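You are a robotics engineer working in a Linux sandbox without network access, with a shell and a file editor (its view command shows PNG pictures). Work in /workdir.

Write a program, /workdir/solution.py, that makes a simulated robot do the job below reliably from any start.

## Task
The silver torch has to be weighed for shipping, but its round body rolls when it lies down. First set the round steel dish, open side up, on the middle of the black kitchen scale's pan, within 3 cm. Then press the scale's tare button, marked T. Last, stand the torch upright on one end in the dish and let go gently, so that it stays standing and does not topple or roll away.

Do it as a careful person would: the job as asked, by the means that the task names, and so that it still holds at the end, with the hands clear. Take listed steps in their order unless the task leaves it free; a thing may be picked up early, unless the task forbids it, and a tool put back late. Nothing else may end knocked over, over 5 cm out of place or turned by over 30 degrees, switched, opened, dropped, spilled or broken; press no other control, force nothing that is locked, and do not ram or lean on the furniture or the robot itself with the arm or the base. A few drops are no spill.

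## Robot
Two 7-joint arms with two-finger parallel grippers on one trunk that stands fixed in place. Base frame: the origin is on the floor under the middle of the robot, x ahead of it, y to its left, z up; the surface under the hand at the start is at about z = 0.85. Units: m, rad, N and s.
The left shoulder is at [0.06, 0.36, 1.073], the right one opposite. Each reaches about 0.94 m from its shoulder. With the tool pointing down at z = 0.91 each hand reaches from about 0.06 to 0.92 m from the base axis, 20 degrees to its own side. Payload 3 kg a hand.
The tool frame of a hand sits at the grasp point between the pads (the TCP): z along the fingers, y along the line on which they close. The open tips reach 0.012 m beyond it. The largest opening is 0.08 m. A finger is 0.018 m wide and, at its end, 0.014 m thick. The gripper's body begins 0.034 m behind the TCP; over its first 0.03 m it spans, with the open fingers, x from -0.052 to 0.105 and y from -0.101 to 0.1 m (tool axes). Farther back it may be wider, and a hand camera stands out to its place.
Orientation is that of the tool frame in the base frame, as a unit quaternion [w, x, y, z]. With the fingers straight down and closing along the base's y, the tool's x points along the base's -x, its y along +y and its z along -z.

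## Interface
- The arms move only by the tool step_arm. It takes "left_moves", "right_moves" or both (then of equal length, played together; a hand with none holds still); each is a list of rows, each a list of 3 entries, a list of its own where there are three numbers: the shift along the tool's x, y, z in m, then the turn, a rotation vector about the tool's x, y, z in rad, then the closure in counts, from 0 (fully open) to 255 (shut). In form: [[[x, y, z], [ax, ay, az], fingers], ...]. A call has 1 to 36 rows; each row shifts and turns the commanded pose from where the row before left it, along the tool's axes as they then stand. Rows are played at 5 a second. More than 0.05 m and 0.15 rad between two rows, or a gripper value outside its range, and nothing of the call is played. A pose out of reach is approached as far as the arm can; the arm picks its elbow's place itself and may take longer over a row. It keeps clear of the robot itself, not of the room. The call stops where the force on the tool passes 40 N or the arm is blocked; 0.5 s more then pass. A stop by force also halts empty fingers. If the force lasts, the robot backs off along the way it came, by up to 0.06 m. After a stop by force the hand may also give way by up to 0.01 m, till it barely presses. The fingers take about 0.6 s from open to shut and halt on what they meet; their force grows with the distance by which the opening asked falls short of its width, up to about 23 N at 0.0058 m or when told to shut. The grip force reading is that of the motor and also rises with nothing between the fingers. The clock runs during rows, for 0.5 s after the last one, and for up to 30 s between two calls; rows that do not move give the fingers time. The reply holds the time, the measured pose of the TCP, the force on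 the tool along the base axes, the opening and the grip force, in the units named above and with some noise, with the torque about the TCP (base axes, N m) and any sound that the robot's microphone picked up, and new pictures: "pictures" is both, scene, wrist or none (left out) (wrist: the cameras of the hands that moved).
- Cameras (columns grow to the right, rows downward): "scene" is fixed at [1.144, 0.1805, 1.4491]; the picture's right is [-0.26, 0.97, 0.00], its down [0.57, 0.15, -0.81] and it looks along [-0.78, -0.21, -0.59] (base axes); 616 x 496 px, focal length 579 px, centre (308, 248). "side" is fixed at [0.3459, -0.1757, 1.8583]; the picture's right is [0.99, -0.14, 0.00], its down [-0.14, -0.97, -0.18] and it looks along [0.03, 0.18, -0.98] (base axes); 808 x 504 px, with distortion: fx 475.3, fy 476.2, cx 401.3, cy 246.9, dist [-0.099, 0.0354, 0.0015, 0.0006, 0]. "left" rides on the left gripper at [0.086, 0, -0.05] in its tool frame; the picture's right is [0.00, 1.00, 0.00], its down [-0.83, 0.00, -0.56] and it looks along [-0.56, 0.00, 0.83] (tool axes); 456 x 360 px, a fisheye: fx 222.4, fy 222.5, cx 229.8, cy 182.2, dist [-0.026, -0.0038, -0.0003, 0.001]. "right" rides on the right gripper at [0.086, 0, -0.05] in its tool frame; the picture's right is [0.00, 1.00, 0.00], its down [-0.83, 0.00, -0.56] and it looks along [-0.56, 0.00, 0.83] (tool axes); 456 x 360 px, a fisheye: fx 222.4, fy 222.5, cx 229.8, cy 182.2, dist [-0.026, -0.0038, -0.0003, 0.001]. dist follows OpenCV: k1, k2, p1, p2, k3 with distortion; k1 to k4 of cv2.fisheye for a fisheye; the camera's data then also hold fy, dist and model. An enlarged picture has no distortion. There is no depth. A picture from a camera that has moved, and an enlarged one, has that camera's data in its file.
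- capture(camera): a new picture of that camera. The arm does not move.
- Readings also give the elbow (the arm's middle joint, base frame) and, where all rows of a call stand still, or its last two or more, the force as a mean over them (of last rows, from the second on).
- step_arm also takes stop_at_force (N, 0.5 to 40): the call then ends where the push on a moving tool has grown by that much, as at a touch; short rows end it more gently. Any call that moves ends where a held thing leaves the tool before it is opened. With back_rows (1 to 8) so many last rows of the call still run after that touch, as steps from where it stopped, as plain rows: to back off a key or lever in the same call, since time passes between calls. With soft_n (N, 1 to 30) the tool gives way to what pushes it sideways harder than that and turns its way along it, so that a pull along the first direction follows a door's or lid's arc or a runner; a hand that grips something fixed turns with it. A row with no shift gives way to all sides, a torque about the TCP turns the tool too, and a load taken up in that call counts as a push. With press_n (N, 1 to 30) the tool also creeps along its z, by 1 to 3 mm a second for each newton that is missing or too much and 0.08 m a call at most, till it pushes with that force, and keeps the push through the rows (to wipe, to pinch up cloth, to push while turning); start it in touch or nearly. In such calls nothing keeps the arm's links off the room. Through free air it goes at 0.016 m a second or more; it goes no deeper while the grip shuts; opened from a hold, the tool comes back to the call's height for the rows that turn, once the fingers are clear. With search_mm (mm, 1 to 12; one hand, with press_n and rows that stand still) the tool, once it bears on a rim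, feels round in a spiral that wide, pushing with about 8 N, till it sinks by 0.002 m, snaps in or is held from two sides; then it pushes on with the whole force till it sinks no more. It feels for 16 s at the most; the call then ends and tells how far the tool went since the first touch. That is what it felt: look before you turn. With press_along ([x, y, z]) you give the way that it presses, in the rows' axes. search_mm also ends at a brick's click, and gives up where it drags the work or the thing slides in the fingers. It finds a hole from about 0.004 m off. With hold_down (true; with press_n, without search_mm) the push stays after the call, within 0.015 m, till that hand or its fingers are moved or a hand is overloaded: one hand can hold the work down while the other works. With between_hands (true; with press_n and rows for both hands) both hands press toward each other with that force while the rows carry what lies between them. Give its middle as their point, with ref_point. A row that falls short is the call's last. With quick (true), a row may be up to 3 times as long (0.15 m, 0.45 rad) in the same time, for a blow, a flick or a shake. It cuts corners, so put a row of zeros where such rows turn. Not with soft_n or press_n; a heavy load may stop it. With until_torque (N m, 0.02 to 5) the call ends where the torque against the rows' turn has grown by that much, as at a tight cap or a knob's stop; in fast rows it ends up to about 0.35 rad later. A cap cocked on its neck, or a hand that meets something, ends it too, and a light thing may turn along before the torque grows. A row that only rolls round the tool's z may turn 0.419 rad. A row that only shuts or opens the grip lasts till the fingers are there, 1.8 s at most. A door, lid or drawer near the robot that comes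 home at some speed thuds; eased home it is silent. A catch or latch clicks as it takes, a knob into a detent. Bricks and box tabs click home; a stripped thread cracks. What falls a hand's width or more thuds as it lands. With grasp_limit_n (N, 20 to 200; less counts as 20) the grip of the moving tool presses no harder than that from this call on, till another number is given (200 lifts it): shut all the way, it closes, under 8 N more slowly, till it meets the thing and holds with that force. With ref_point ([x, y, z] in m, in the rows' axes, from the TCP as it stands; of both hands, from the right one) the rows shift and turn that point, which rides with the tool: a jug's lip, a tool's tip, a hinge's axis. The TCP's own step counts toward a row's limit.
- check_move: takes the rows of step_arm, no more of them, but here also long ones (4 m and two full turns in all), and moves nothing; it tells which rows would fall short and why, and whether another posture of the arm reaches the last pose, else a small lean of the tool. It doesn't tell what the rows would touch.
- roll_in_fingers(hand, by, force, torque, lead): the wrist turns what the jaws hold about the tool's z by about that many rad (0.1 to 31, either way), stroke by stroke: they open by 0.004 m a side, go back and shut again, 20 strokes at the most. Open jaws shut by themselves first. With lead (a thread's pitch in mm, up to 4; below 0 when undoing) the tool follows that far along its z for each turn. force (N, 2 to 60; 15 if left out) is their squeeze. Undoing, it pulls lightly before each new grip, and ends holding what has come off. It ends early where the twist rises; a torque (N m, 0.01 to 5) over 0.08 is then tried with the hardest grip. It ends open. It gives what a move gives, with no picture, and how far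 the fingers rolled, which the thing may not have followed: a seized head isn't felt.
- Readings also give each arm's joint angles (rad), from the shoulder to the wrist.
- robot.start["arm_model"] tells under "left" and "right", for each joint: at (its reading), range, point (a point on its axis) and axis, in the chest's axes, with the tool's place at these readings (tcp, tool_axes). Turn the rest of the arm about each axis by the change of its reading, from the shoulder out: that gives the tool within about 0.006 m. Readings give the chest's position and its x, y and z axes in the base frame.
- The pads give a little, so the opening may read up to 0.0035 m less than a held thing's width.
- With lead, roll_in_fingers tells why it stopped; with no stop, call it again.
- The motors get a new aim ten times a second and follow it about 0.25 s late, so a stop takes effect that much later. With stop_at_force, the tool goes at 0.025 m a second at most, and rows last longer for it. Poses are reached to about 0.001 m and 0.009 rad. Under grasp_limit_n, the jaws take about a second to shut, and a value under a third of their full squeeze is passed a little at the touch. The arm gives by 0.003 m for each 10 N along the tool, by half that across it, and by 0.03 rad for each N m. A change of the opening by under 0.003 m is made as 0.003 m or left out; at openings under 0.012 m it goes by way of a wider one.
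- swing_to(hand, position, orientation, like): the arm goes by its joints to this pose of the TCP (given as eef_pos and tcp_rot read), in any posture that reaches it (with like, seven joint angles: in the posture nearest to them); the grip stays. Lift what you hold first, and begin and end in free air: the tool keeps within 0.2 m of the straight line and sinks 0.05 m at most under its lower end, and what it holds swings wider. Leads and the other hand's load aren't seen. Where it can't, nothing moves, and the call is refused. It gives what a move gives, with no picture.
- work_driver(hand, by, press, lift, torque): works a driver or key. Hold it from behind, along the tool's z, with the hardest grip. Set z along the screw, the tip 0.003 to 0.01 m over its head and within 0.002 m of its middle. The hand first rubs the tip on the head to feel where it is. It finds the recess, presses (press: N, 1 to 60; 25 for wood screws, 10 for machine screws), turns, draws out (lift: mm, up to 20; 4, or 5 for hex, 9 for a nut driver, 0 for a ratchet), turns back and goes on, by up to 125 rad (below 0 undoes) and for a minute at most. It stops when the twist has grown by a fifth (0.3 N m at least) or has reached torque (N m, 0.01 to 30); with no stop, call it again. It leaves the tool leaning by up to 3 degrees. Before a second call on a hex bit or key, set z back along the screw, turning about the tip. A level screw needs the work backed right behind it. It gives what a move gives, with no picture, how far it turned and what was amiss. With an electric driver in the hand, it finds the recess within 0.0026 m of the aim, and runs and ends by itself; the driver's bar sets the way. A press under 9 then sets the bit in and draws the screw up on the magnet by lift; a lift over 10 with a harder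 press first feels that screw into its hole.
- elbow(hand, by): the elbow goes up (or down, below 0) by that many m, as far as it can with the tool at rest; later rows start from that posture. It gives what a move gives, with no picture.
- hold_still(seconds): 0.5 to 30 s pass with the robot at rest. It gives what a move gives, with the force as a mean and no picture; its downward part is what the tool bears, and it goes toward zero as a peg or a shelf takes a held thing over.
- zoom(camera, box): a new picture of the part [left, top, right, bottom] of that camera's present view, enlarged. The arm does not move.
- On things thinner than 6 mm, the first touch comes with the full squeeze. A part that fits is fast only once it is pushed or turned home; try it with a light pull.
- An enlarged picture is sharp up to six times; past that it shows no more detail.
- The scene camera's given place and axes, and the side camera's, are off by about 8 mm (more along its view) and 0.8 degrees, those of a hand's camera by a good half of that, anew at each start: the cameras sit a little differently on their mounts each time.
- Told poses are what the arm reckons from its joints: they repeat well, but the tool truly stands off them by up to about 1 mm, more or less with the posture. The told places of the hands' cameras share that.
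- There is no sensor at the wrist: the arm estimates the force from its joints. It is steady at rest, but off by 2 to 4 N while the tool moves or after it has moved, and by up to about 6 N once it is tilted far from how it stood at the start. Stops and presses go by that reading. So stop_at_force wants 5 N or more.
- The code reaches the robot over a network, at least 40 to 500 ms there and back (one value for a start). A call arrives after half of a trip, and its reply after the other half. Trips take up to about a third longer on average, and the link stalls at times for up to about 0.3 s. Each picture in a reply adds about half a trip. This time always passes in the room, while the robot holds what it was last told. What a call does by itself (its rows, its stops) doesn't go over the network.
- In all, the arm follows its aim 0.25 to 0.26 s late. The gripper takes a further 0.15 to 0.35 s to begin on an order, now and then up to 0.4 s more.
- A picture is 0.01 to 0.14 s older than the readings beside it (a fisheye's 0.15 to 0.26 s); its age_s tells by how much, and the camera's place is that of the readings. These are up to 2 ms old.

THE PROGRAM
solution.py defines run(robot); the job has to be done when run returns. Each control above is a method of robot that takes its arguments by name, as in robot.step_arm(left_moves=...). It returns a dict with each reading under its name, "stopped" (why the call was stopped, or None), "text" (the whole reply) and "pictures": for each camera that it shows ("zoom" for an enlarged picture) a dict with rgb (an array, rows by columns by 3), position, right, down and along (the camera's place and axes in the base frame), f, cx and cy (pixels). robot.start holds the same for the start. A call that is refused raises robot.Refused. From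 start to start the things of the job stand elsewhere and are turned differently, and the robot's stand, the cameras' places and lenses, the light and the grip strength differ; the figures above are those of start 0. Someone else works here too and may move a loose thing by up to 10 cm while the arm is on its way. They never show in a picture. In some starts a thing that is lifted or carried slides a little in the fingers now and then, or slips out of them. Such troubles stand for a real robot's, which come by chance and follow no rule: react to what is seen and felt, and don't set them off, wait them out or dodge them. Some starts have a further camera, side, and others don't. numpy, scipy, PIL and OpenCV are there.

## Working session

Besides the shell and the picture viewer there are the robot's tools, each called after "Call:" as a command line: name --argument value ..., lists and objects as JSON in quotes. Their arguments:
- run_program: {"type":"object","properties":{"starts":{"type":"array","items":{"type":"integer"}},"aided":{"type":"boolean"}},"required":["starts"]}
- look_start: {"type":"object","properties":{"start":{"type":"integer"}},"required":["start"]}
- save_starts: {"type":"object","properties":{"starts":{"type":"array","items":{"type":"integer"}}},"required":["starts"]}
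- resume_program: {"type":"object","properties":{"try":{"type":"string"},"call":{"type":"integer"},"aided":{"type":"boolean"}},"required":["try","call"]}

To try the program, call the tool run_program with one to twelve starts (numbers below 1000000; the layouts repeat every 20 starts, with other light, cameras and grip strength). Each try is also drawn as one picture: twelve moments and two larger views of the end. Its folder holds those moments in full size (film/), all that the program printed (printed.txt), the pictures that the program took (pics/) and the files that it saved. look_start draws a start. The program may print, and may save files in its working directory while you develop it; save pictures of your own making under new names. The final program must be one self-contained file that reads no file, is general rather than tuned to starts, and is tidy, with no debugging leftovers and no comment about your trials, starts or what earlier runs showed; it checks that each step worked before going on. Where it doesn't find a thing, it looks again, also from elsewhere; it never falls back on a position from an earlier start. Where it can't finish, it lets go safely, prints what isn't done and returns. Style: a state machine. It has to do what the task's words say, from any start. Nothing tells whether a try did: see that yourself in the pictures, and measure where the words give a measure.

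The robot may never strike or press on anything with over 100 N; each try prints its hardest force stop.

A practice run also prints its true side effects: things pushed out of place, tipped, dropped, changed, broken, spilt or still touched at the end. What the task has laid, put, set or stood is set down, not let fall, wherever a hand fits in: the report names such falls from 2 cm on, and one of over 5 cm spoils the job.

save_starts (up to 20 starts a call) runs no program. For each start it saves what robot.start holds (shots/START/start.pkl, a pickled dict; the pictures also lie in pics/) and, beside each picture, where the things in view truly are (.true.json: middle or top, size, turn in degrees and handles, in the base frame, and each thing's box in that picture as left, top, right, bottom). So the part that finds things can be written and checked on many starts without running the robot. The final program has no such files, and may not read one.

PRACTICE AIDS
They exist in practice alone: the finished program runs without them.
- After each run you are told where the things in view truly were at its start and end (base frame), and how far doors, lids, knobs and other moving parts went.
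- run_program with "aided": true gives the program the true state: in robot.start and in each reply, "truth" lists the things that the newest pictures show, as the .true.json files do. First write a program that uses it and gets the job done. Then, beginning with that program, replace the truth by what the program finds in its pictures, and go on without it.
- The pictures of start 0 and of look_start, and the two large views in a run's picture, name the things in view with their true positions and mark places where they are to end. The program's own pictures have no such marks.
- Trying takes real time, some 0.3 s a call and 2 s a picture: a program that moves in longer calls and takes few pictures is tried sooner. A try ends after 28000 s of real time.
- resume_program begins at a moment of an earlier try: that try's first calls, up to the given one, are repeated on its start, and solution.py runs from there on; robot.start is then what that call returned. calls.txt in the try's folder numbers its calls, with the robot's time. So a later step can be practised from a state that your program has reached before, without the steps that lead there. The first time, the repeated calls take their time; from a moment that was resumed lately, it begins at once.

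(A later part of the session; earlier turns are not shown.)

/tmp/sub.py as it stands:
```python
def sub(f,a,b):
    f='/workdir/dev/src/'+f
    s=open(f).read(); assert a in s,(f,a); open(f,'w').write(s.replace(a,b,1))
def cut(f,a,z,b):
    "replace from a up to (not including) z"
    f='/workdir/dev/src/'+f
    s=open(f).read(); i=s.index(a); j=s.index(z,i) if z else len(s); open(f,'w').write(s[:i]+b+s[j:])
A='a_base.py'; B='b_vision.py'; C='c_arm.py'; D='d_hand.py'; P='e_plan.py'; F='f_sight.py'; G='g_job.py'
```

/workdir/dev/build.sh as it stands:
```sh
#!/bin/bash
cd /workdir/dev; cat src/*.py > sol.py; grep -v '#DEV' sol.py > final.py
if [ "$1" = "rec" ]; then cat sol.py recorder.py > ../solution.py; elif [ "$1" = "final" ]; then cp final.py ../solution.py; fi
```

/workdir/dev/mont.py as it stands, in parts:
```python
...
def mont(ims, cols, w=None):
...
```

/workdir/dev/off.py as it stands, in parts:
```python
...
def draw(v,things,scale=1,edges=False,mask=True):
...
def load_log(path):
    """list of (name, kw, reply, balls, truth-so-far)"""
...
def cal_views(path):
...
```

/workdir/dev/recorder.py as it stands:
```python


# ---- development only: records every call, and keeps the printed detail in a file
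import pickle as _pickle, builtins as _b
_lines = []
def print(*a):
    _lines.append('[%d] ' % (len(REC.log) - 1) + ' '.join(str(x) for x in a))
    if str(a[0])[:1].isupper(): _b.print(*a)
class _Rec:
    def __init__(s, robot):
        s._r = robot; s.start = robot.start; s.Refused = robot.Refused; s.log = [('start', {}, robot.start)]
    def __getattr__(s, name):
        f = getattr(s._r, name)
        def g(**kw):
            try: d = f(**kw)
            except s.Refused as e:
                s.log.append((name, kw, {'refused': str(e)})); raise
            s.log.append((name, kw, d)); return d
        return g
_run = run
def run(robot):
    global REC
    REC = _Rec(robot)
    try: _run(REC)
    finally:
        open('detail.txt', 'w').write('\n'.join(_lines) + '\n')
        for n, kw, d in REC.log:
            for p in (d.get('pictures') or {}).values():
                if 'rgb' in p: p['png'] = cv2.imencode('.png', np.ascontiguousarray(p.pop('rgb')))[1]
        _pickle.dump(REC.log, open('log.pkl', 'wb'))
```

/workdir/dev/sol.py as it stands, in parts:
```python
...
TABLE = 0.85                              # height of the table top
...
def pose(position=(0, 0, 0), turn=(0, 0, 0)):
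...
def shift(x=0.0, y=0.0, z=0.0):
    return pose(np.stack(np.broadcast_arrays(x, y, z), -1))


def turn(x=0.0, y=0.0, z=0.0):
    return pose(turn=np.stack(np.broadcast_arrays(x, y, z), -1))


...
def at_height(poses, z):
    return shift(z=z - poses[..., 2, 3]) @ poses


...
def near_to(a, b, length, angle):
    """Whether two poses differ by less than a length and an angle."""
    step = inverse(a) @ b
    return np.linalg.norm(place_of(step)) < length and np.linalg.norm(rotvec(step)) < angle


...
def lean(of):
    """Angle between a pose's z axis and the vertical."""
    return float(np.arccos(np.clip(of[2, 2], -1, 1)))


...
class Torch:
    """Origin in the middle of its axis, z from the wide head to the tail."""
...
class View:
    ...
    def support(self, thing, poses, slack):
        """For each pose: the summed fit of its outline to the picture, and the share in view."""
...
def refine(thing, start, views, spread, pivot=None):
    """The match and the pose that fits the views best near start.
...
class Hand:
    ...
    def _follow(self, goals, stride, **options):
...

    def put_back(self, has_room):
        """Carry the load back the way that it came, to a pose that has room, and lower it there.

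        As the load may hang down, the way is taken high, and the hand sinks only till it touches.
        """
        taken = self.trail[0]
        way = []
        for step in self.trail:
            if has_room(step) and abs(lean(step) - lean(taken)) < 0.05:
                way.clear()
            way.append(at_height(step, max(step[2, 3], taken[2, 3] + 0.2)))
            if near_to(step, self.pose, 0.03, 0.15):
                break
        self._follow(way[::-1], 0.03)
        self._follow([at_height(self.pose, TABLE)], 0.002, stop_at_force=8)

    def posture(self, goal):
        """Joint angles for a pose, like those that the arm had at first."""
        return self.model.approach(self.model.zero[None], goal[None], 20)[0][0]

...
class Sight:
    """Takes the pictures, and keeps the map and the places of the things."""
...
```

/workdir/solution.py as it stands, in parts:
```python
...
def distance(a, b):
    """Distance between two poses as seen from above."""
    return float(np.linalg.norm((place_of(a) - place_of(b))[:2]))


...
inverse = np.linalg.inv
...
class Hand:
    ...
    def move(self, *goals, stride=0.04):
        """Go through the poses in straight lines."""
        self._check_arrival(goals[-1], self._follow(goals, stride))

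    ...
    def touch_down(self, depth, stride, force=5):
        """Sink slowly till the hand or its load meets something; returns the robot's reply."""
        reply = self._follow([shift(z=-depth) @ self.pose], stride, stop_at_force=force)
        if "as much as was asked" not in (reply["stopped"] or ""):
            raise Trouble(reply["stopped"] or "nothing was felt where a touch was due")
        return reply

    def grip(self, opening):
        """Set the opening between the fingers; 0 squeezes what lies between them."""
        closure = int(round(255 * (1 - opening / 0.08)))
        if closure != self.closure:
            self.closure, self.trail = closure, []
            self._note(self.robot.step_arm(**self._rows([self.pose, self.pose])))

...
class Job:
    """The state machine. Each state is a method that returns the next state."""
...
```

View /tmp/x.png

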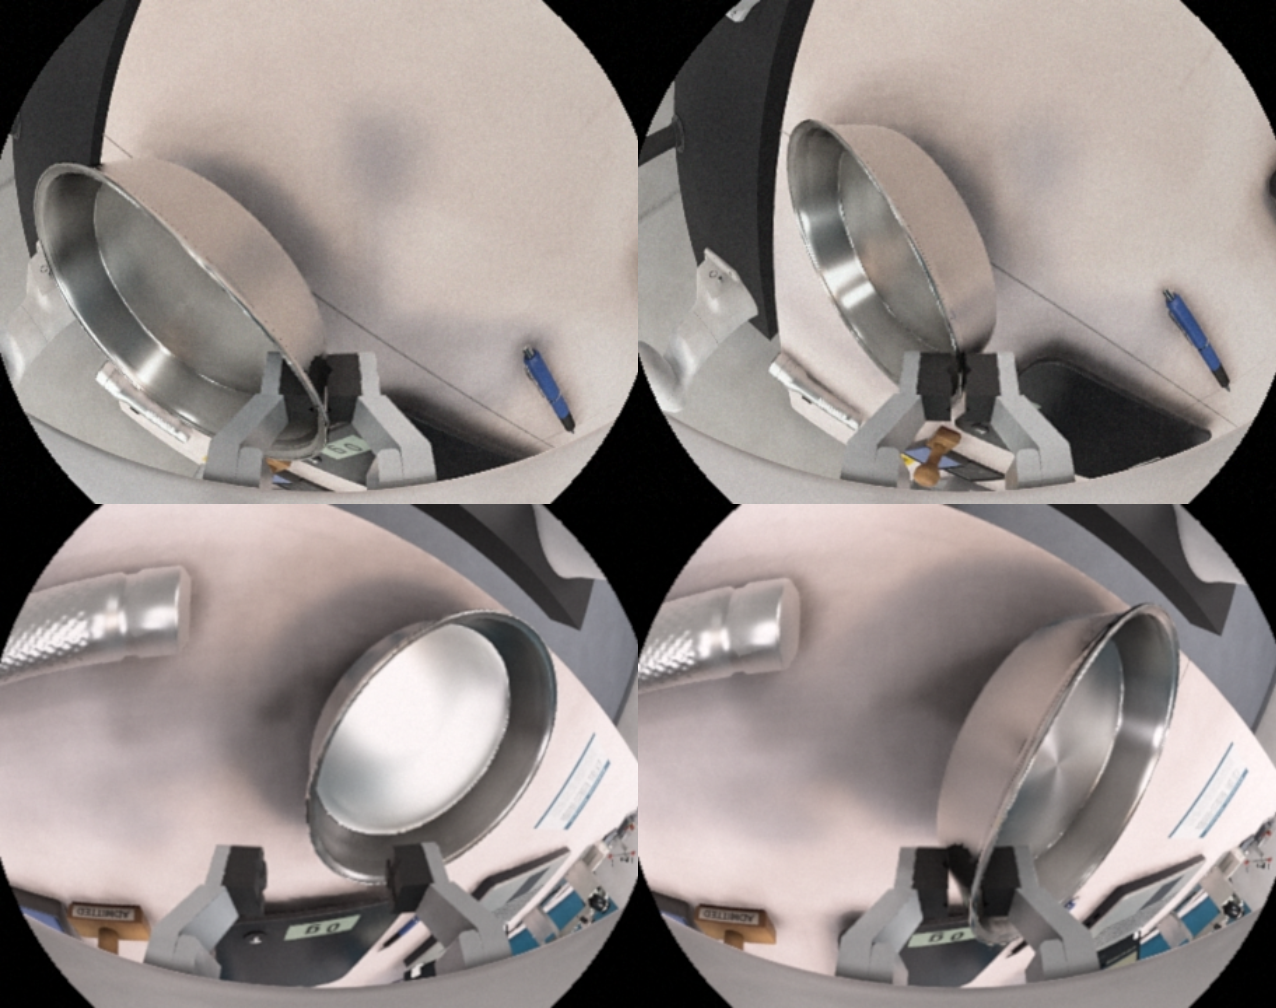

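```bash
cd /tmp; cat > e11.py <<'EOF'
from sub import *
cut(D, '    def put_back(self, has_room):', '    def posture(self, goal):', '''    def put_back(self, has_room):
        """Carry the load back the way that it came, to a pose that has room, and lower it there.

        As the load may hang down, it travels a little higher, and sinks only till it touches.
        """
        way = []
        for step in self.trail:
            if has_room(step) and abs(lean(step) - lean(self.trail[0])) < 0.05:
                way.clear()
            way.append(at_height(step, max(step[2, 3], self.pose[2, 3] + 0.06)))
            if near_to(step, self.pose, 0.03, 0.15):
                break
        if not near_to(way[0], way[-1], 0.03, 0.15):
            self._follow(way[::-1], 0.03)
        self._follow([at_height(self.pose, TABLE)], 0.002, stop_at_force=8)

''')
EOF
python e11.py; cd /workdir; sed -n 1,200p runs/032_start5507/detail.txt | grep -v -E "held|loose" | cut -c1-130 | head -120
```

```text
[0] -- survey
[7] fit scale 0.71 [0.629 0.132 0.85 ] 0.0
[8] fit dish 0.78 [0.358 0.132 0.85 ] 0.0
[9] fit torch 0.36 [ 0.338 -0.075  0.869] 1.61
[10] fit torch 0.29 [ 0.785 -0.363  0.869] 1.61
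[11] fit torch 0.18 [0.604 0.614 0.869] 1.61
[12] fit torch 0.25 [0.358 0.453 0.869] 1.61
[13] fit torch 0.32 [ 0.729 -0.334  0.869] 1.61
[14] fit torch 0.26 [0.41  0.545 0.869] 1.61
[14] Setback in survey: the torch was not found
[14] -- recover
[14] -- survey
[19] fit scale 0.72 [0.63  0.132 0.85 ] 0.0
[20] fit dish 0.83 [0.359 0.132 0.85 ] 0.0
[21] fit torch 0.38 [ 0.339 -0.075  0.869] 1.61
[22] fit torch 0.15 [0.747 0.509 0.869] 1.61
[23] fit torch 0.18 [0.604 0.614 0.869] 1.61
[24] fit torch 0.29 [ 0.73  -0.359  0.869] 1.61
[25] fit torch 0.26 [0.411 0.533 0.869] 1.61
[26] fit torch 0.28 [0.357 0.448 0.869] 1.61
[26] -- choose
[26] -- approach
[26] plan [np.float64(40.9), np.float64(42.4)] [ 0.4 -0.1  0.4  2.  -0.1  1.6  1.1] [ 0.028 -0.06   0.031] [(0.49, 0.27, 0.93, -22
[29] -- close_in
[31] fit dish 0.77 [0.359 0.134 0.85 ] 0.0
[31] recheck dish 0.77 [0.    0.001 0.   ]
[34] fit dish 0.85 [0.357 0.131 0.85 ] 0.0
[34] recheck dish 0.85 [-0.001 -0.003  0.   ]
[34] -- take
[36] -- carry
[38] Setback in carry: the dish is no longer seen to lie well in the fingers
[38] -- recover
[43] -- survey
[52] fit scale 0.81 [0.629 0.131 0.85 ] 0.0
[53] fit dish 0.79 [0.352 0.136 0.85 ] 0.0
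[54] fit torch 0.55 [ 0.341 -0.077  0.869] 1.61
[54] -- choose
[54] -- approach
[54] plan [np.float64(37.7), np.float64(33.8)] [-0.2 -0.6  1.2  2.1  0.3  1.2 -0.6] [-0.066 -0.004  0.031] [(0.49, -0.0, 0.97, -22
[57] -- close_in
[59] fit dish 0.74 [0.354 0.136 0.85 ] 0.0
[59] recheck dish 0.78 [ 0.001 -0.     0.   ]
[62] fit dish 0.69 [0.373 0.175 0.85 ] 0.0
[62] recheck dish 0.1 [ 0.017 -0.004  0.   ]
[62] The dish is not where it was seen before.
[62] -- choose
[62] -- approach
[62] plan [np.float64(29.9), np.float64(30.8)] [ 0.4 -0.4  0.4  2.2 -0.1  1.5  0.6] [-0.006 -0.066  0.031] [(0.49, 0.07, 0.96, -9)
[68] -- close_in
[70] fit dish 0.78 [0.392 0.218 0.85 ] 0.0
[70] recheck dish 0.11 [0.01  0.001 0.   ]
[70] The dish is not where it was seen before.
[70] -- choose
[70] -- approach
[70] plan [np.float64(28.2), np.float64(31.6)] [ 1.  -0.3 -0.2  2.2 -0.3  1.5 -2.3] [ 0.008 -0.066  0.031] [(0.47, 0.06, 0.96, -5)
[74] -- close_in
[76] fit dish 0.69 [0.394 0.218 0.85 ] 0.0
[76] recheck dish 0.69 [0.002 0.    0.   ]
[79] fit dish 0.77 [0.395 0.217 0.85 ] 0.0
[79] recheck dish 0.84 [ 0.001 -0.001  0.   ]
[79] -- take
[81] -- carry
[88] Setback in carry: the load has slipped out of the fingers
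[88] -- recover
[89] -- survey
[98] fit scale 0.88 [0.628 0.132 0.85 ] 0.0
[99] fit dish 0.75 [0.401 0.195 0.85 ] 0.0
[100] fit torch 0.53 [ 0.341 -0.075  0.869] 1.61
[100] -- choose
[100] -- approach
[100] plan [np.float64(29.7), np.float64(31.3)] [ 0.4 -0.4  0.3  2.2 -0.2  1.4  0.6] [-0.006 -0.066  0.031] [(0.49, 0.09, 0.96, -9
[103] -- close_in
[105] fit dish 0.73 [0.402 0.195 0.85 ] 0.0
[105] recheck dish 0.73 [ 0.001 -0.     0.   ]
[108] fit dish 0.63 [0.4   0.194 0.85 ] 0.0
[108] recheck dish 0.6 [-0.002 -0.     0.   ]
[108] -- take
[110] -- carry
[136] -- align
[138] -- set_down
[140] touch 0.0017 0.004
[140] -- release
[141] -- survey
[150] fit scale 0.57 [0.629 0.132 0.85 ] 0.0
[150] recheck scale 0.58 [-0.007 -0.001  0.   ]
[151] fit dish 0.75 [0.633 0.132 0.868] 0.0
[152] fit torch 0.39 [ 0.339 -0.076  0.869] 1.61
[152] recheck torch 0.39 [-0.002 -0.001  0.   ]
[153] fit torch 0.38 [ 0.34  -0.076  0.869] 1.61
[153] recheck torch 0.38 [-0.002 -0.     0.   ]
[154] fit torch 0.39 [ 0.339 -0.074  0.869] 1.61
[155] fit torch 0.24 [ 0.34  -0.084  0.869] 1.61
[156] fit torch 0.38 [ 0.34  -0.076  0.869] 1.61
[157] fit torch 0.21 [0.746 0.632 0.869] 1.61
[158] fit torch 0.17 [0.604 0.614 0.869] 1.61
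[159] fit torch 0.26 [0.411 0.544 0.869] 1.61
[160] fit torch 0.28 [0.357 0.449 0.869] 1.61
[161] fit torch 0.31 [ 0.727 -0.359  0.869] 1.61
[161] -- choose
[161] -- approach
[161] plan [np.float64(4.5), np.float64(4.4)] [ 0.7  0.2  0.   1.6 -0.   1.3 -0.3] [-0.104 -0.056  0.033] []
[164] -- close_in
[166] fit scale 0.66 [0.627 0.13  0.85 ] 0.0
[166] recheck scale 0.65 [ 0.006 -0.     0.   ]
[169] fit scale 0.73 [0.628 0.129 0.85 ] 0.0
[169] recheck scale 0.73 [ 0.    -0.002  0.   ]
[169] -- press
[171] press 0.8813 True
[171] -- survey
[180] fit scale 0.57 [0.63  0.132 0.85 ] 0.0
[180] recheck scale 0.57 [-0.006  0.002  0.   ]
[181] fit dish 0.75 [0.634 0.132 0.868] 0.0
[182] fit torch 0.38 [ 0.339 -0.074  0.869] 1.61
[182] recheck torch 0.37 [-0.003  0.001  0.   ]
[183] fit torch 0.37 [ 0.339 -0.074  0.869] 1.61
[184] fit torch 0.38 [ 0.34  -0.075  0.869] 1.61
[185] fit torch 0.39 [ 0.339 -0.075  0.869] 1.61
```

```bash
cd /workdir; dev/build.sh; python - <<'EOF'
import sys; sys.path.insert(0,'/workdir/dev')
from off import *
ims=[]
P=shift(0.339,-0.075,0.85)@turn(z=np.radians(-79+180))@Torch.LYING
for i,k,v,T in cal_views('/workdir/runs/032_start5507'):
    if i in (9,21,54,152):
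        s,p=refine(Torch,P,[v],Sight.FLAT)
        fit,share=v.support(Torch,p[None],0.001)
        print(i,round(s,2),fit/np.maximum(share,.75),share, v.rgb.shape)
        ims.append(cv2.resize(draw(v,[(Torch,p)],1,edges=False),(500,500)))
cv2.imwrite('/tmp/x.png',mont(ims,2))
EOF
sed -n 200,400p runs/032_start5507/detail.txt | grep -v -E "held|loose" | cut -c1-130 | grep -E "torch|Setback|--" | head -70
```

```text
9 0.35 [[0.642 0.618 0.337 0.558 0.105 0.168 0.319]] [[1. 1. 1. 1. 1. 1. 1.]] (456, 456, 3)
21 0.38 [[0.54  0.53  0.252 0.566 0.202 0.301 0.408]] [[1. 1. 1. 1. 1. 1. 1.]] (456, 456, 3)
54 0.55 [[0.618 0.71  0.644 0.821 0.23  0.498 0.534]] [[1. 1. 1. 1. 1. 1. 1.]] (456, 456, 3)
152 0.39 [[0.641 0.497 0.494 0.636 0.063 0.344 0.38 ]] [[1. 1. 1. 1. 1. 1. 1.]] (456, 456, 3)
[185] fit torch 0.39 [ 0.339 -0.075  0.869] 1.61
[186] fit torch 0.39 [ 0.339 -0.074  0.869] 1.61
[187] fit torch 0.18 [0.607 0.614 0.869] 1.61
[188] fit torch 0.29 [0.416 0.544 0.869] 1.61
[189] fit torch 0.27 [0.357 0.448 0.869] 1.61
[190] fit torch 0.16 [0.745 0.509 0.869] 1.61
[191] fit torch 0.31 [ 0.77  -0.362  0.869] 1.61
[192] -- choose
[192] -- approach
[195] -- close_in
[197] fit torch 0.45 [ 0.342 -0.071  0.869] 1.61
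[197] recheck torch 0.45 [0.004 0.003 0.   ]
[200] fit torch 0.46 [ 0.342 -0.07   0.869] 1.61
[200] recheck torch 0.46 [-0.     0.001  0.   ]
[200] -- take
[202] -- carry
[203] Setback in carry: the load has slipped out of the fingers
[203] -- recover
[204] -- survey
[215] fit torch 0.39 [ 0.297 -0.067  0.869] 1.61
[215] recheck torch 0.05 [-0.01   0.009  0.   ]
[216] fit torch 0.42 [ 0.297 -0.066  0.869] 1.61
[217] fit torch 0.41 [ 0.297 -0.067  0.869] 1.61
[218] fit torch 0.39 [ 0.297 -0.067  0.869] 1.61
[219] fit torch 0.42 [ 0.297 -0.068  0.869] 1.61
[220] fit torch 0.2 [0.746 0.633 0.869] 1.61
[221] fit torch 0.2 [0.642 0.451 0.869] 1.61
[222] fit torch 0.26 [0.414 0.545 0.869] 1.61
[223] fit torch 0.41 [ 0.297 -0.066  0.869] 1.61
[224] fit torch 0.25 [0.357 0.455 0.869] 1.61
[224] -- choose
[224] -- approach
[227] -- close_in
[229] fit torch 0.49 [ 0.299 -0.063  0.869] 1.61
[229] recheck torch 0.3 [0.001 0.008 0.   ]
[230] fit torch 0.62 [ 0.3   -0.063  0.869] 1.61
[230] recheck torch 0.39 [0.003 0.008 0.   ]
[233] fit torch 0.47 [ 0.3   -0.075  0.869] 1.61
[233] recheck torch 0.43 [-0.001  0.     0.   ]
[233] -- take
[235] -- carry
[236] Setback in carry: the load has slipped out of the fingers
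[236] -- recover
[237] -- survey
[248] fit torch 0.46 [ 0.294 -0.064  0.869] 1.61
[248] recheck torch 0.27 [-0.002 -0.008  0.   ]
[249] fit torch 0.49 [ 0.294 -0.065  0.869] 1.61
[250] fit torch 0.49 [ 0.294 -0.065  0.869] 1.61
[251] fit torch 0.46 [ 0.294 -0.064  0.869] 1.61
[252] fit torch 0.49 [ 0.294 -0.065  0.869] 1.61
[252] -- choose
[252] -- approach
[255] -- close_in
[257] fit torch 0.55 [ 0.296 -0.06   0.869] 1.61
[257] recheck torch 0.3 [0.002 0.008 0.   ]
[260] fit torch 0.44 [ 0.296 -0.073  0.869] 1.61
[260] recheck torch 0.4 [0.001 0.    0.   ]
[260] -- take
[262] -- carry
[280] -- align
[282] -- set_down
[284] -- release
[285] -- survey
[296] fit torch 0.6 [0.634 0.13  0.964] 0.0
[296] -- choose
[296] -- finish
[296] Done: the dish is on the pan, the scale is tared and the torch stands in the dish.
```

View /tmp/x.png

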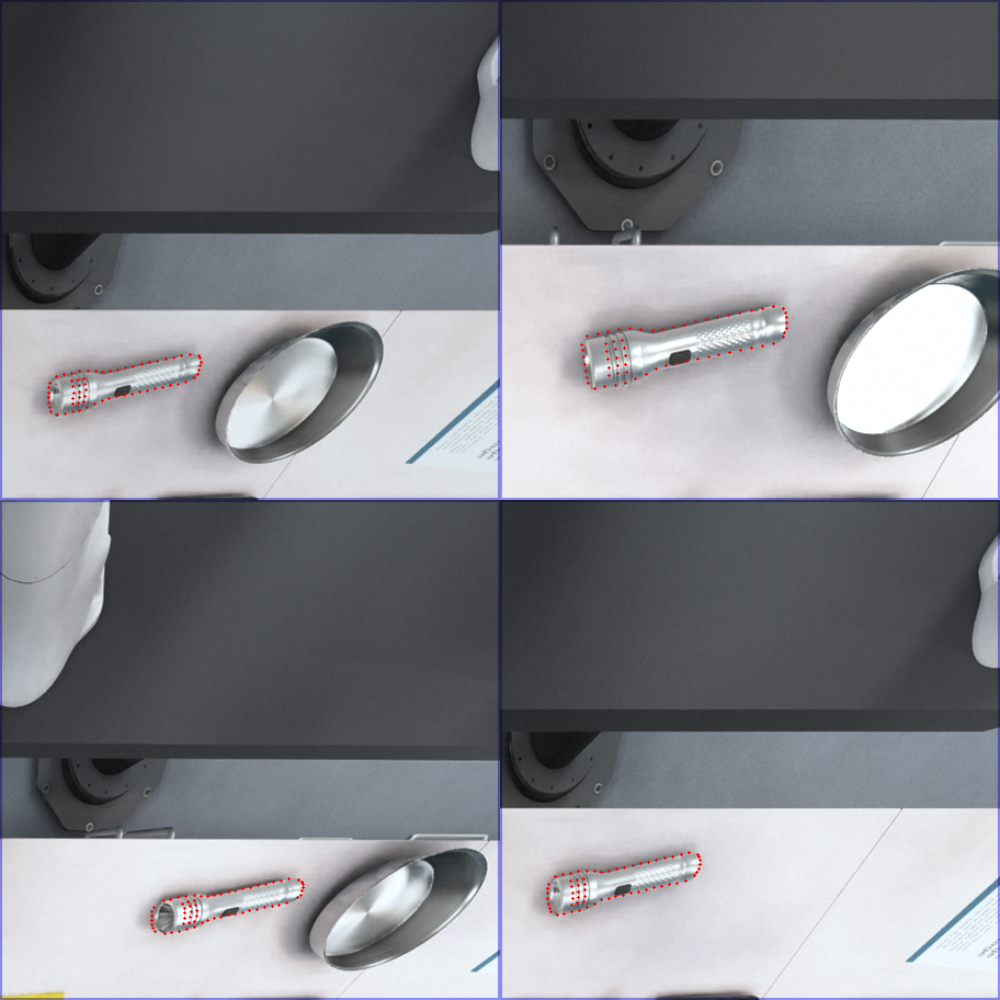

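```bash
cd /workdir; cat > /tmp/inj5.py <<'EOF'

# ---- development only: the torch is taken anew by its very tip, unknown to the job
_cg = Job.check_grip
_fake = {'n': 0}
def check_grip(self):
    hand = self.hand
    over = _fake['n'] == 1
    if self.task.held is HeldTorch and _fake['n'] < 2 and lean(hand.pose @ inverse(self.plan.grip)) < 0.1 \
            and (not over or distance(hand.pose, self.places[Dish]) < 0.02):
        _fake['n'] += 1
        here, trail = hand.pose, list(hand.trail)
        if not over: hand.move(shift(z=-0.055) @ here, stride=0.02)
        hand.touch_down(0.07, 0.0015)
        hand.grip(0.045)
        hand.move(shift(z=0.06) @ hand.pose @ turn(y=0 if over else -0.5), stride=0.02)
        hand.grip(0)
        if over: hand.move(shift(z=0.002) @ hand.pose)
        else: hand.move(shift(z=0.02) @ hand.pose, here, stride=0.02)
        hand.trail = trail
        print("Injected", over, hand.width)
    return _cg(self)
Job.check_grip = check_grip
EOF
dev/build.sh rec; cat /tmp/inj5.py >> solution.py
```

```text
(no output)
```

Call:
run_program --starts '[5302,5609,6014]' --aided true

```text
start 5302: the program ran to its end; ended at 463 s after 316 calls; force stops 0; side effects: none; picture: runs/033_start5302/film.png
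truly, at the start (base frame, m): steel parts dish middle [0.442, 0.217, 0.871], turned 60.0 degrees; kitchen scale pan top [0.728, 0.131, 0.868], turned -87.0 degrees; kitchen scale tare button middle [0.627, 0.071, 0.869], slid to -0.0 (shut 0.0, open 0.002); torch middle [0.461, -0.023, 0.872], turned 176.0 degrees; parts dish top [0.442, 0.217, 0.864], turned 60.0 degrees; pen middle [0.69, 0.27, 0.855], turned -10.0 degrees; grey laptop right key middle [0.725, 0.423, 0.873], slid to -0.0 (shut 0.0, open 0.002); grey laptop down key middle [0.725, 0.441, 0.873], slid to -0.0 (shut 0.0, open 0.002); grey laptop end key middle [0.742, 0.423, 0.873], slid to -0.0 (shut 0.0, open 0.002); grey laptop up key middle [0.724, 0.459, 0.873], slid to -0.0 (shut 0.0, open 0.002); demo flyer middle [0.485, 0.52, 0.85], its own corners [[0.4, 0.423, 0.85], [0.548, 0.408, 0.85], [0.57, 0.617, 0.85], [0.422, 0.632, 0.85]], 100% lying open; grey laptop left key middle [0.724, 0.477, 0.873], slid to -0.0 (shut 0.0, open 0.002); grey laptop shift key middle [0.742, 0.457, 0.873], slid to -0.0 (shut 0.0, open 0.002); grey laptop pgdn key middle [0.76, 0.423, 0.873], slid to -0.0 (shut 0.0, open 0.002); grey laptop ctrl key middle [0.724, 0.494, 0.873], slid to -0.0 (shut 0.0, open 0.002); rubber stamp middle [0.63, -0.04, 0.889], turned -82.0 degrees
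truly, at the end (base frame, m): steel parts dish middle [0.727, 0.127, 0.889], turned 21.0 degrees; kitchen scale pan top [0.728, 0.131, 0.868], turned -87.0 degrees; kitchen scale tare button middle [0.627, 0.071, 0.869], slid to -0.0 (shut 0.0, open 0.002); torch middle [0.719, 0.128, 0.964], turned -5.0 degrees; parts dish top [0.727, 0.127, 0.882], turned 21.0 degrees; lid middle [0.64, -0.46, 1.06], turned -70.0 degrees; water bottle middle [0.64, -0.46, 0.956], turned -70.0 degrees; index card middle [0.63, -0.32, 0.851], turned -85.0 degrees; pen middle [0.69, 0.27, 0.855], turned -10.0 degrees; demo flyer middle [0.485, 0.52, 0.85], its own corners [[0.4, 0.423, 0.85], [0.548, 0.408, 0.85], [0.57, 0.617, 0.85], [0.422, 0.632, 0.85]], 100% lying open; rubber stamp middle [0.63, -0.04, 0.889], turned -82.0 degrees; ink pad middle [0.69, -0.14, 0.858], turned -94.0 degrees
truly, parts that move: kitchen scale tare button slides from 0 (shut) to 2 (open) mm: -0 at the start, -0 to 1.5 on the way, -0 at the end; grey laptop right key slides from 0 (shut) to 2 (open) mm: -0 at the start, -0 to -0 on the way, -0 at the end; grey laptop down key slides from 0 (shut) to 2 (open) mm: -0 at the start, -0 to -0 on the way, -0 at the end; grey laptop end key slides from 0 (shut) to 2 (open) mm: -0 at the start, -0 to -0 on the way, -0 at the end; grey laptop up key slides from 0 (shut) to 2 (open) mm: -0 at the start, -0 to -0 on the way, -0 at the end; grey laptop left key slides from 0 (shut) to 2 (open) mm: -0 at the start, -0 to -0 on the way, -0 at the end; grey laptop shift key slides from 0 (shut) to 2 (open) mm: -0 at the start, -0 to -0 on the way, -0 at the end; grey laptop pgdn key slides from 0 (shut) to 2 (open) mm: -0 at the start, -0 to -0 on the way, -0 at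 the end
Setback in carry: the load has slipped out of the fingers
Setback in carry: the load has slipped out of the fingers
Setback in carry: the load has slipped out of the fingers
Injected False 0.0296
Setback in carry: the torch is no longer seen to lie well in the fingers
Setback in carry: the load has slipped out of the fingers
Done: the dish is on the pan, the scale is tared and the torch stands in the dish.

start 5609: the program ran to its end; ended at 231 s after 171 calls; force stops 0; side effects: none; picture: runs/033_start5609/film.png
truly, at the start (base frame, m): steel parts dish middle [0.411, 0.05, 0.871], turned -173.0 degrees; kitchen scale pan top [0.678, 0.131, 0.868], turned -87.0 degrees; kitchen scale tare button middle [0.577, 0.07, 0.869], slid to -0.0 (shut 0.0, open 0.002); torch middle [0.407, -0.14, 0.872], turned 46.0 degrees; parts dish top [0.411, 0.05, 0.864], turned -173.0 degrees; lid middle [0.59, -0.46, 1.06], turned -70.0 degrees; pen middle [0.64, 0.27, 0.855], turned -10.0 degrees; kitchen scale middle [0.66, 0.13, 0.859], turned -87.0 degrees; index card middle [0.58, -0.32, 0.851], turned -85.0 degrees; water bottle middle [0.59, -0.46, 0.956], turned -70.0 degrees; ink pad middle [0.64, -0.14, 0.858], turned -94.0 degrees; rubber stamp middle [0.58, -0.04, 0.889], turned -82.0 degrees; grey laptop right key middle [0.675, 0.423, 0.873], slid to -0.0 (shut 0.0, open 0.002); grey laptop end key middle [0.693, 0.423, 0.873], slid to -0.0 (shut 0.0, open 0.002); grey laptop down key middle [0.675, 0.441, 0.873], slid to -0.0 (shut 0.0, open 0.002); pencil middle [0.823, -0.117, 0.927], turned -90.0 degrees
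truly, at the end (base frame, m): steel parts dish middle [0.679, 0.13, 0.889], turned -148.0 degrees; kitchen scale pan top [0.678, 0.131, 0.868], turned -87.0 degrees; kitchen scale tare button middle [0.577, 0.07, 0.869], slid to -0.0 (shut 0.0, open 0.002); torch middle [0.675, 0.128, 0.964], turned 1.0 degrees; parts dish top [0.679, 0.13, 0.882], turned -148.0 degrees; lid middle [0.59, -0.46, 1.06], turned -70.0 degrees; water bottle middle [0.59, -0.46, 0.956], turned -70.0 degrees; index card middle [0.58, -0.32, 0.851], turned -85.0 degrees; pen middle [0.64, 0.27, 0.855], turned -10.0 degrees; ink pad middle [0.64, -0.14, 0.858], turned -94.0 degrees; rubber stamp middle [0.58, -0.04, 0.889], turned -82.0 degrees; demo flyer middle [0.435, 0.52, 0.85], its own corners [[0.351, 0.423, 0.85], [0.498, 0.408, 0.85], [0.52, 0.617, 0.85], [0.373, 0.632, 0.85]], 100% lying open; kitchen scale middle [0.66, 0.13, 0.859], turned -87.0 degrees; grey laptop right key middle [0.675, 0.423, 0.873], slid to -0.0 (shut 0.0, open 0.002); grey laptop down key middle [0.675, 0.441, 0.873], slid to -0.0 (shut 0.0, open 0.002)
truly, parts that move: kitchen scale tare button slides from 0 (shut) to 2 (open) mm: -0 at the start, -0 to 1.5 on the way, -0 at the end; grey laptop right key slides from 0 (shut) to 2 (open) mm: -0 at the start, -0 to -0 on the way, -0 at the end; grey laptop end key slides from 0 (shut) to 2 (open) mm: -0 at the start, -0 to -0 on the way, -0 at the end; grey laptop down key slides from 0 (shut) to 2 (open) mm: -0 at the start, -0 to -0 on the way, -0 at the end; grey laptop pgdn key slides from 0 (shut) to 2 (open) mm: -0 at the start, -0 to -0 on the way, -0 at the end; grey laptop up key slides from 0 (shut) to 2 (open) mm: -0 at the start, -0 to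 -0 on the way, -0 at the end; grey laptop shift key slides from 0 (shut) to 2 (open) mm: -0 at the start, -0 to -0 on the way, -0 at the end; grey laptop pgup key slides from 0 (shut) to 2 (open) mm: -0 at the start, -0 to -0 on the way, -0 at the end
Injected False 0.0
Setback in carry: the torch has slipped out of the fingers
Done: the dish is on the pan, the scale is tared and the torch stands in the dish.

start 6014: the program ran to its end; ended at 466 s after 314 calls; force stops 1, the hardest at 40 N; side effects: none; picture: runs/033_start6014/film.png
truly, at the start (base frame, m): steel parts dish middle [0.528, 0.193, 0.871], turned -175.0 degrees; kitchen scale pan top [0.778, 0.131, 0.868], turned -87.0 degrees; kitchen scale tare button middle [0.677, 0.071, 0.869], slid to -0.0 (shut 0.0, open 0.002); torch middle [0.474, -0.276, 0.872], turned -132.0 degrees; parts dish top [0.528, 0.193, 0.864], turned -175.0 degrees; lid middle [0.69, -0.46, 1.06], turned -70.0 degrees; index card middle [0.68, -0.32, 0.851], turned -85.0 degrees; water bottle middle [0.69, -0.46, 0.956], turned -70.0 degrees; ink pad middle [0.74, -0.14, 0.858], turned -94.0 degrees; rubber stamp middle [0.68, -0.04, 0.889], turned -82.0 degrees; demo flyer middle [0.535, 0.52, 0.85], its own corners [[0.45, 0.423, 0.85], [0.598, 0.408, 0.85], [0.62, 0.617, 0.85], [0.472, 0.632, 0.85]], 100% lying open; pen middle [0.74, 0.27, 0.855], turned -10.0 degrees; pencil middle [0.923, -0.117, 0.927], turned -90.0 degrees; pencil middle [0.937, -0.117, 0.927], turned -90.0 degrees; grey laptop right key middle [0.775, 0.423, 0.873], slid to -0.0 (shut 0.0, open 0.002); pen pot middle [0.93, -0.1, 0.899], turned -90.0 degrees
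truly, at the end (base frame, m): steel parts dish middle [0.774, 0.14, 0.889], turned 137.0 degrees; kitchen scale pan top [0.778, 0.131, 0.868], turned -87.0 degrees; kitchen scale tare button middle [0.677, 0.071, 0.869], slid to -0.0 (shut 0.0, open 0.002); torch middle [0.774, 0.148, 0.964], turned 9.0 degrees; parts dish top [0.774, 0.14, 0.882], turned 137.0 degrees; lid middle [0.69, -0.46, 1.06], turned -70.0 degrees; water bottle middle [0.69, -0.46, 0.956], turned -70.0 degrees; index card middle [0.68, -0.32, 0.851], turned -85.0 degrees; demo flyer middle [0.535, 0.52, 0.85], its own corners [[0.45, 0.423, 0.85], [0.598, 0.408, 0.85], [0.62, 0.617, 0.85], [0.472, 0.632, 0.85]], 100% lying open
truly, parts that move: kitchen scale tare button slides from 0 (shut) to 2 (open) mm: -0 at the start, -0 to 1.4 on the way, -0 at the end; grey laptop right key slides from 0 (shut) to 2 (open) mm: -0 at the start, -0 to -0 on the way, -0 at the end; grey laptop down key slides from 0 (shut) to 2 (open) mm: -0 at the start, -0 to -0 on the way, -0 at the end; grey laptop end key slides from 0 (shut) to 2 (open) mm: -0 at the start, -0 to -0 on the way, -0 at the end; grey laptop pgdn key slides from 0 (shut) to 2 (open) mm: -0 at the start, -0 to -0 on the way, -0 at the end; grey laptop up key slides from 0 (shut) to 2 (open) mm: -0 at the start, -0 to -0 on the way, -0 at the end; right cupboard left door turns from 0 (shut) to 100 (open) degrees: 0 at the start, 0 to 0 on the way, 0 at the end; grey laptop pgup key slides from 0 (shut) to 2 (open) mm: -0 at the start, -0 to -0 on the way, -0 at the end
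Setback in carry: the dish is no longer seen to lie well in the fingers
Setback in take: stopped in row 12 (left hand): the force on the tool changed by as much as was asked; the commanded pose now lies on the row's line, as far along as the tool got
The dish is not where it was seen before.
Injected False 0.0296
Setback in carry: the torch is no longer seen to lie well in the fingers
Setback in carry: the torch has slipped out of the fingers
Injected True 0.0292
Setback in carry: the torch is no longer seen to lie well in the fingers
Done: the dish is on the pan, the scale is tared and the torch stands in the dish.
```

```bash
cd /workdir; grep -E "Setback|Injected|not where" runs/033_start6014/detail.txt | cut -c1-120; python - <<'EOF'
import sys; sys.path.insert(0,'/workdir/dev')
from off import *
log=load_log('/workdir/runs/033_start6014')
for n,(nm,kw,d,b,T) in enumerate(log):
    if 'limit' in (d.get('stopped') or ''):
      for i in range(n-9,n+6):
        nm,kw,d,b,T=log[i]; t=T.get('torch'); u=T.get('steel parts dish')
        side=kw.get('hand') or ('left' if 'left_moves' in kw else 'right')
        print(i,nm,kw.get('camera'),len(kw.get(side+'_moves',[])),(d.get('stopped') or '')[:70],d.get(side+'_eef_pos'),d.get(side+'_ft_force'),d.get(side+'_width'),t and (np.round(t['centre'],3),t['yaw'],t['tilt']),u and (np.round(u['centre'],3),u['tilt']))
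EOF
```

```text
[22] Setback in carry: the dish is no longer seen to lie well in the fingers
[44] Setback in take: stopped in row 12 (left hand): the force on the tool changed by as much as was asked; the commande
[60] The dish is not where it was seen before.
[172] Injected False 0.0296
[173] Setback in carry: the torch is no longer seen to lie well in the fingers
[203] Setback in carry: the torch has slipped out of the fingers
[245] Injected True 0.0292
[246] Setback in carry: the torch is no longer seen to lie well in the fingers
170 step_arm None 4  [0.5365, 0.0009, 1.0114] [-1.6, -1.1, 1.0] 0.0444 (array([ 0.533, -0.005,  0.932]), 52.0, 93) (array([0.774, 0.14 , 0.889]), 0)
171 step_arm None 1  [0.5367, 0.0005, 1.0114] [-1.3, -1.1, 1.0] 0.0296 (array([ 0.533, -0.004,  0.932]), 47.0, 93) (array([0.774, 0.14 , 0.889]), 0)
172 step_arm None 6  [0.536, 0.0001, 1.0367] [-4.3, -1.6, -1.4] 0.0296 (array([0.558, 0.023, 0.964]), 46.0, 121) (array([0.774, 0.14 , 0.889]), 0)
173 capture left 0  None None None (array([0.558, 0.022, 0.963]), 46.0, 121) (array([0.774, 0.14 , 0.889]), 0)
174 step_arm None 12  [0.5456, 0.0088, 1.0969] [-1.1, -1.0, -0.3] 0.0296 (array([ 0.509, -0.03 ,  1.039]), -134.0, 55) (array([0.774, 0.14 , 0.889]), 0)
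175 step_arm None 36  [0.546, 0.0096, 1.0263] [-1.9, -1.3, 1.0] 0.0296 (array([ 0.509, -0.029,  0.968]), -135.0, 55) (array([0.774, 0.14 , 0.889]), 0)
176 step_arm None 36  [0.5459, 0.0101, 0.9573] [0.1, -0.5, 3.7] 0.0292 (array([ 0.498, -0.039,  0.917]), -134.0, 38) (array([0.774, 0.14 , 0.889]), 0)
177 step_arm None 36  [0.5458, 0.011, 0.887] [0.0, -1.1, 5.0] 0.0282 (array([ 0.49 , -0.046,  0.883]), -133.0, 20) (array([0.774, 0.14 , 0.889]), 0)
178 step_arm None 16 stopped in row 14 (left hand): the force on the tool changed by as muc [0.5466, 0.011, 0.8649] [-0.3, -1.7, 4.0] 0.0282 (array([ 0.491, -0.046,  0.873]), -133.0, 18) (array([0.774, 0.14 , 0.889]), 0)
179 step_arm None 1 stopped in row 1 (left hand): the force on the tool passed its limit a [0.5462, 0.0111, 0.8653] [-1.3, -2.8, 1.2] 0.049 (array([ 0.497, -0.051,  0.872]), -133.0, 0) (array([0.774, 0.14 , 0.889]), 0)
180 step_arm None 4  [0.5304, -0.0062, 0.9722] [-0.6, -1.3, 1.1] 0.0626 (array([ 0.497, -0.051,  0.872]), -133.0, 0) (array([0.774, 0.14 , 0.889]), 0)
181 step_arm None 6  [0.5303, -0.0054, 1.2107] [-0.7, -0.5, 2.0] 0.0626 (array([ 0.497, -0.051,  0.872]), -133.0, 0) (array([0.774, 0.14 , 0.889]), 0)
182 swing_to None 0  [0.3596, 0.1801, 1.1998] [0.8, -4.2, 1.4] 0.0626 (array([ 0.497, -0.051,  0.872]), -133.0, 0) (array([0.774, 0.14 , 0.889]), 0)
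183 step_arm None 1  [0.3596, 0.18, 1.1998] [0.7, -4.3, 1.3] 0.0796 (array([ 0.497, -0.051,  0.872]), -133.0, 0) (array([0.774, 0.14 , 0.889]), 0)
184 swing_to None 0  [0.3606, -0.1805, 1.1997] [-0.2, -1.9, -0.2] 0.0794 (array([ 0.497, -0.051,  0.872]), -133.0, 0) (array([0.774, 0.14 , 0.889]), 0)
```

```bash
cd /tmp; cat > e12.py <<'EOF'
from sub import *
sub(D, "self._follow([at_height(self.pose, TABLE)], 0.002, stop_at_force=8)", "self._follow([at_height(self.pose, TABLE + 0.02)], 0.002, stop_at_force=8)")
EOF
python e12.py; cd /workdir; dev/build.sh final; awk 'length>100' solution.py; wc -l solution.py; python -m pyflakes solution.py 2>&1 | head; grep -n "print(" solution.py; cat dev/src/c_arm.py; python - <<'EOF'
import re,ast
s=open('/workdir/solution.py').read()
names=set()
for n in ast.walk(ast.parse(s)):
    if isinstance(n,(ast.FunctionDef,ast.ClassDef)): names.add(n.name)
    if isinstance(n,ast.Name) and isinstance(n.ctx,ast.Store): names.add(n.id)
    if isinstance(n,ast.Attribute) and isinstance(n.ctx,ast.Store): names.add(n.attr)
print([n for n in names if len(re.findall(r'\b%s\b'%n,s))<2])
EOF
```

```text
1394 solution.py
python3.13: No module named pyflakes
1171:                print(f"Setback in {state.__name__}: {trouble}")
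1293:                print(f"The {thing.NAME} is not where it was seen before.")
1379:        print("Done: the dish is on the pan, the scale is tared and the torch stands in the dish.")
1386:            print(f"The hand could not be brought clear: {trouble}")
1390:        print("Not done:", ", ".join(missing) or "the last check that all still stands")


# ---------------------------------------------------------------------------- the arms

class ArmModel:
    """Kinematics of one arm, and its shape as balls (x, y, z, radius)."""
    HAND = np.array([(0, y, z, radius) for y in np.linspace(-0.078, 0.078, 7)
                     for z, radius in ((-0.056, 0.023), (-0.08, 0.028))]
                    + [(0.086, 0, -0.054, 0.022), (0.05, 0, -0.085, 0.018),
                       (-0.036, 0, -0.052, 0.021), (0, 0, -0.13, 0.047), (0, 0.06, -0.125, 0.03),
                       (0, -0.06, -0.125, 0.03), (0, 0, -0.19, 0.05), (0, 0, -0.245, 0.05)])

    def __init__(self, start, side):
        model = start["arm_model"][side]
        chest = pose(start["chest position"], rotvec(np.transpose(start["chest axes"])))
        tool = pose(model["tcp"], rotvec(np.transpose(model["tool_axes"])))
        self.sign = 1 if side == "left" else -1
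        self.zero = np.array(model["at"])
        self.low, self.high = np.transpose(model["range"])
        self.tool = chest @ tool
        points = apply(chest, np.array(model["point"]))
        axes = np.array(model["axis"]) @ chest[:3, :3].T
        axes /= np.linalg.norm(axes, axis=1, keepdims=True)
        self.lines = np.stack([np.c_[points, np.ones(7)], np.c_[axes, np.zeros(7)]], 2)
        self.twists = np.zeros((7, 4, 4))
        self.twists[:, :3, :3] = np.cross(np.eye(3), axes[:, None])
        self.twists[:, :3, 3] = np.cross(points, axes)

    def forward(self, joints):
        """For rows of joint angles: the tool's poses, and a point and the axis of each joint."""
        angles = (joints - self.zero)[..., None, None]
        links = (np.eye(4) + np.sin(angles) * self.twists
                 + (1 - np.cos(angles)) * (self.twists @ self.twists))
        for j in range(1, 7):
            links[:, j] = links[:, j - 1] @ links[:, j]
        lines = links[..., :3, :] @ self.lines
        return links[:, 6] @ self.tool, lines[..., 0], lines[..., 1]

    def approach(self, joints, goals, rounds):
        """Move the joints as little as possible to the goals, as the robot's controller does."""
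        for _ in range(rounds):
            tool, points, axes = self.forward(joints)
            error = np.concatenate([place_of(goals) - place_of(tool),
                                    0.3 * rotvec(goals @ inverse(tool))], 1)
            rates = np.dstack([np.cross(axes, place_of(tool)[:, None] - points), 0.3 * axes])
            gram = rates.transpose(0, 2, 1) @ rates + 1e-4 * np.eye(6)
            step = (rates @ np.linalg.solve(gram, error[..., None]))[..., 0]
            step /= np.maximum(1, np.abs(step).max(1, keepdims=True) / 0.5)
            joints = np.clip(joints + step, self.low, self.high)
        return joints, np.linalg.norm(error, axis=1)

    @classmethod
    def hand_balls(cls, opening):
        """The hand with its fingers, in the tool frame."""
        fingers = [(0, side * (opening / 2 + y), z, radius) for side in (-1, 1)
                   for y, z, radius in ((0.016, -0.02, 0.013), (0.006, 0.002, 0.011))]
        return np.vstack([cls.HAND, fingers])

    def balls(self, joints, opening):
        """The whole arm, for rows of joint angles."""
        tool, points, axes = self.forward(joints)
        shoulder, elbow, wrist = points[:, 1], points[:, 3], points[:, 5]
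        back = axes[:, 4] * np.sign(np.sum(axes[:, 4] * (elbow - wrist), 1, keepdims=True))
        lobe = -self.sign * axes[:, 5]
        links = [(shoulder, 0.1), ((shoulder + points[:, 2]) / 2, 0.08), (points[:, 2], 0.085),
                 (elbow, 0.1), (wrist + 0.32 * back, 0.075), (wrist + 0.23 * back, 0.062),
                 (wrist + 0.15 * back + 0.06 * lobe, 0.045),
                 (wrist + 0.08 * back + 0.085 * lobe, 0.04),
                 (wrist + 0.08 * lobe, 0.052), (wrist, 0.058)]
        arm = np.stack([np.insert(centres, 3, radius, 1) for centres, radius in links], 1)
        return np.hstack([arm, placed(tool, self.hand_balls(opening))])
[]
```

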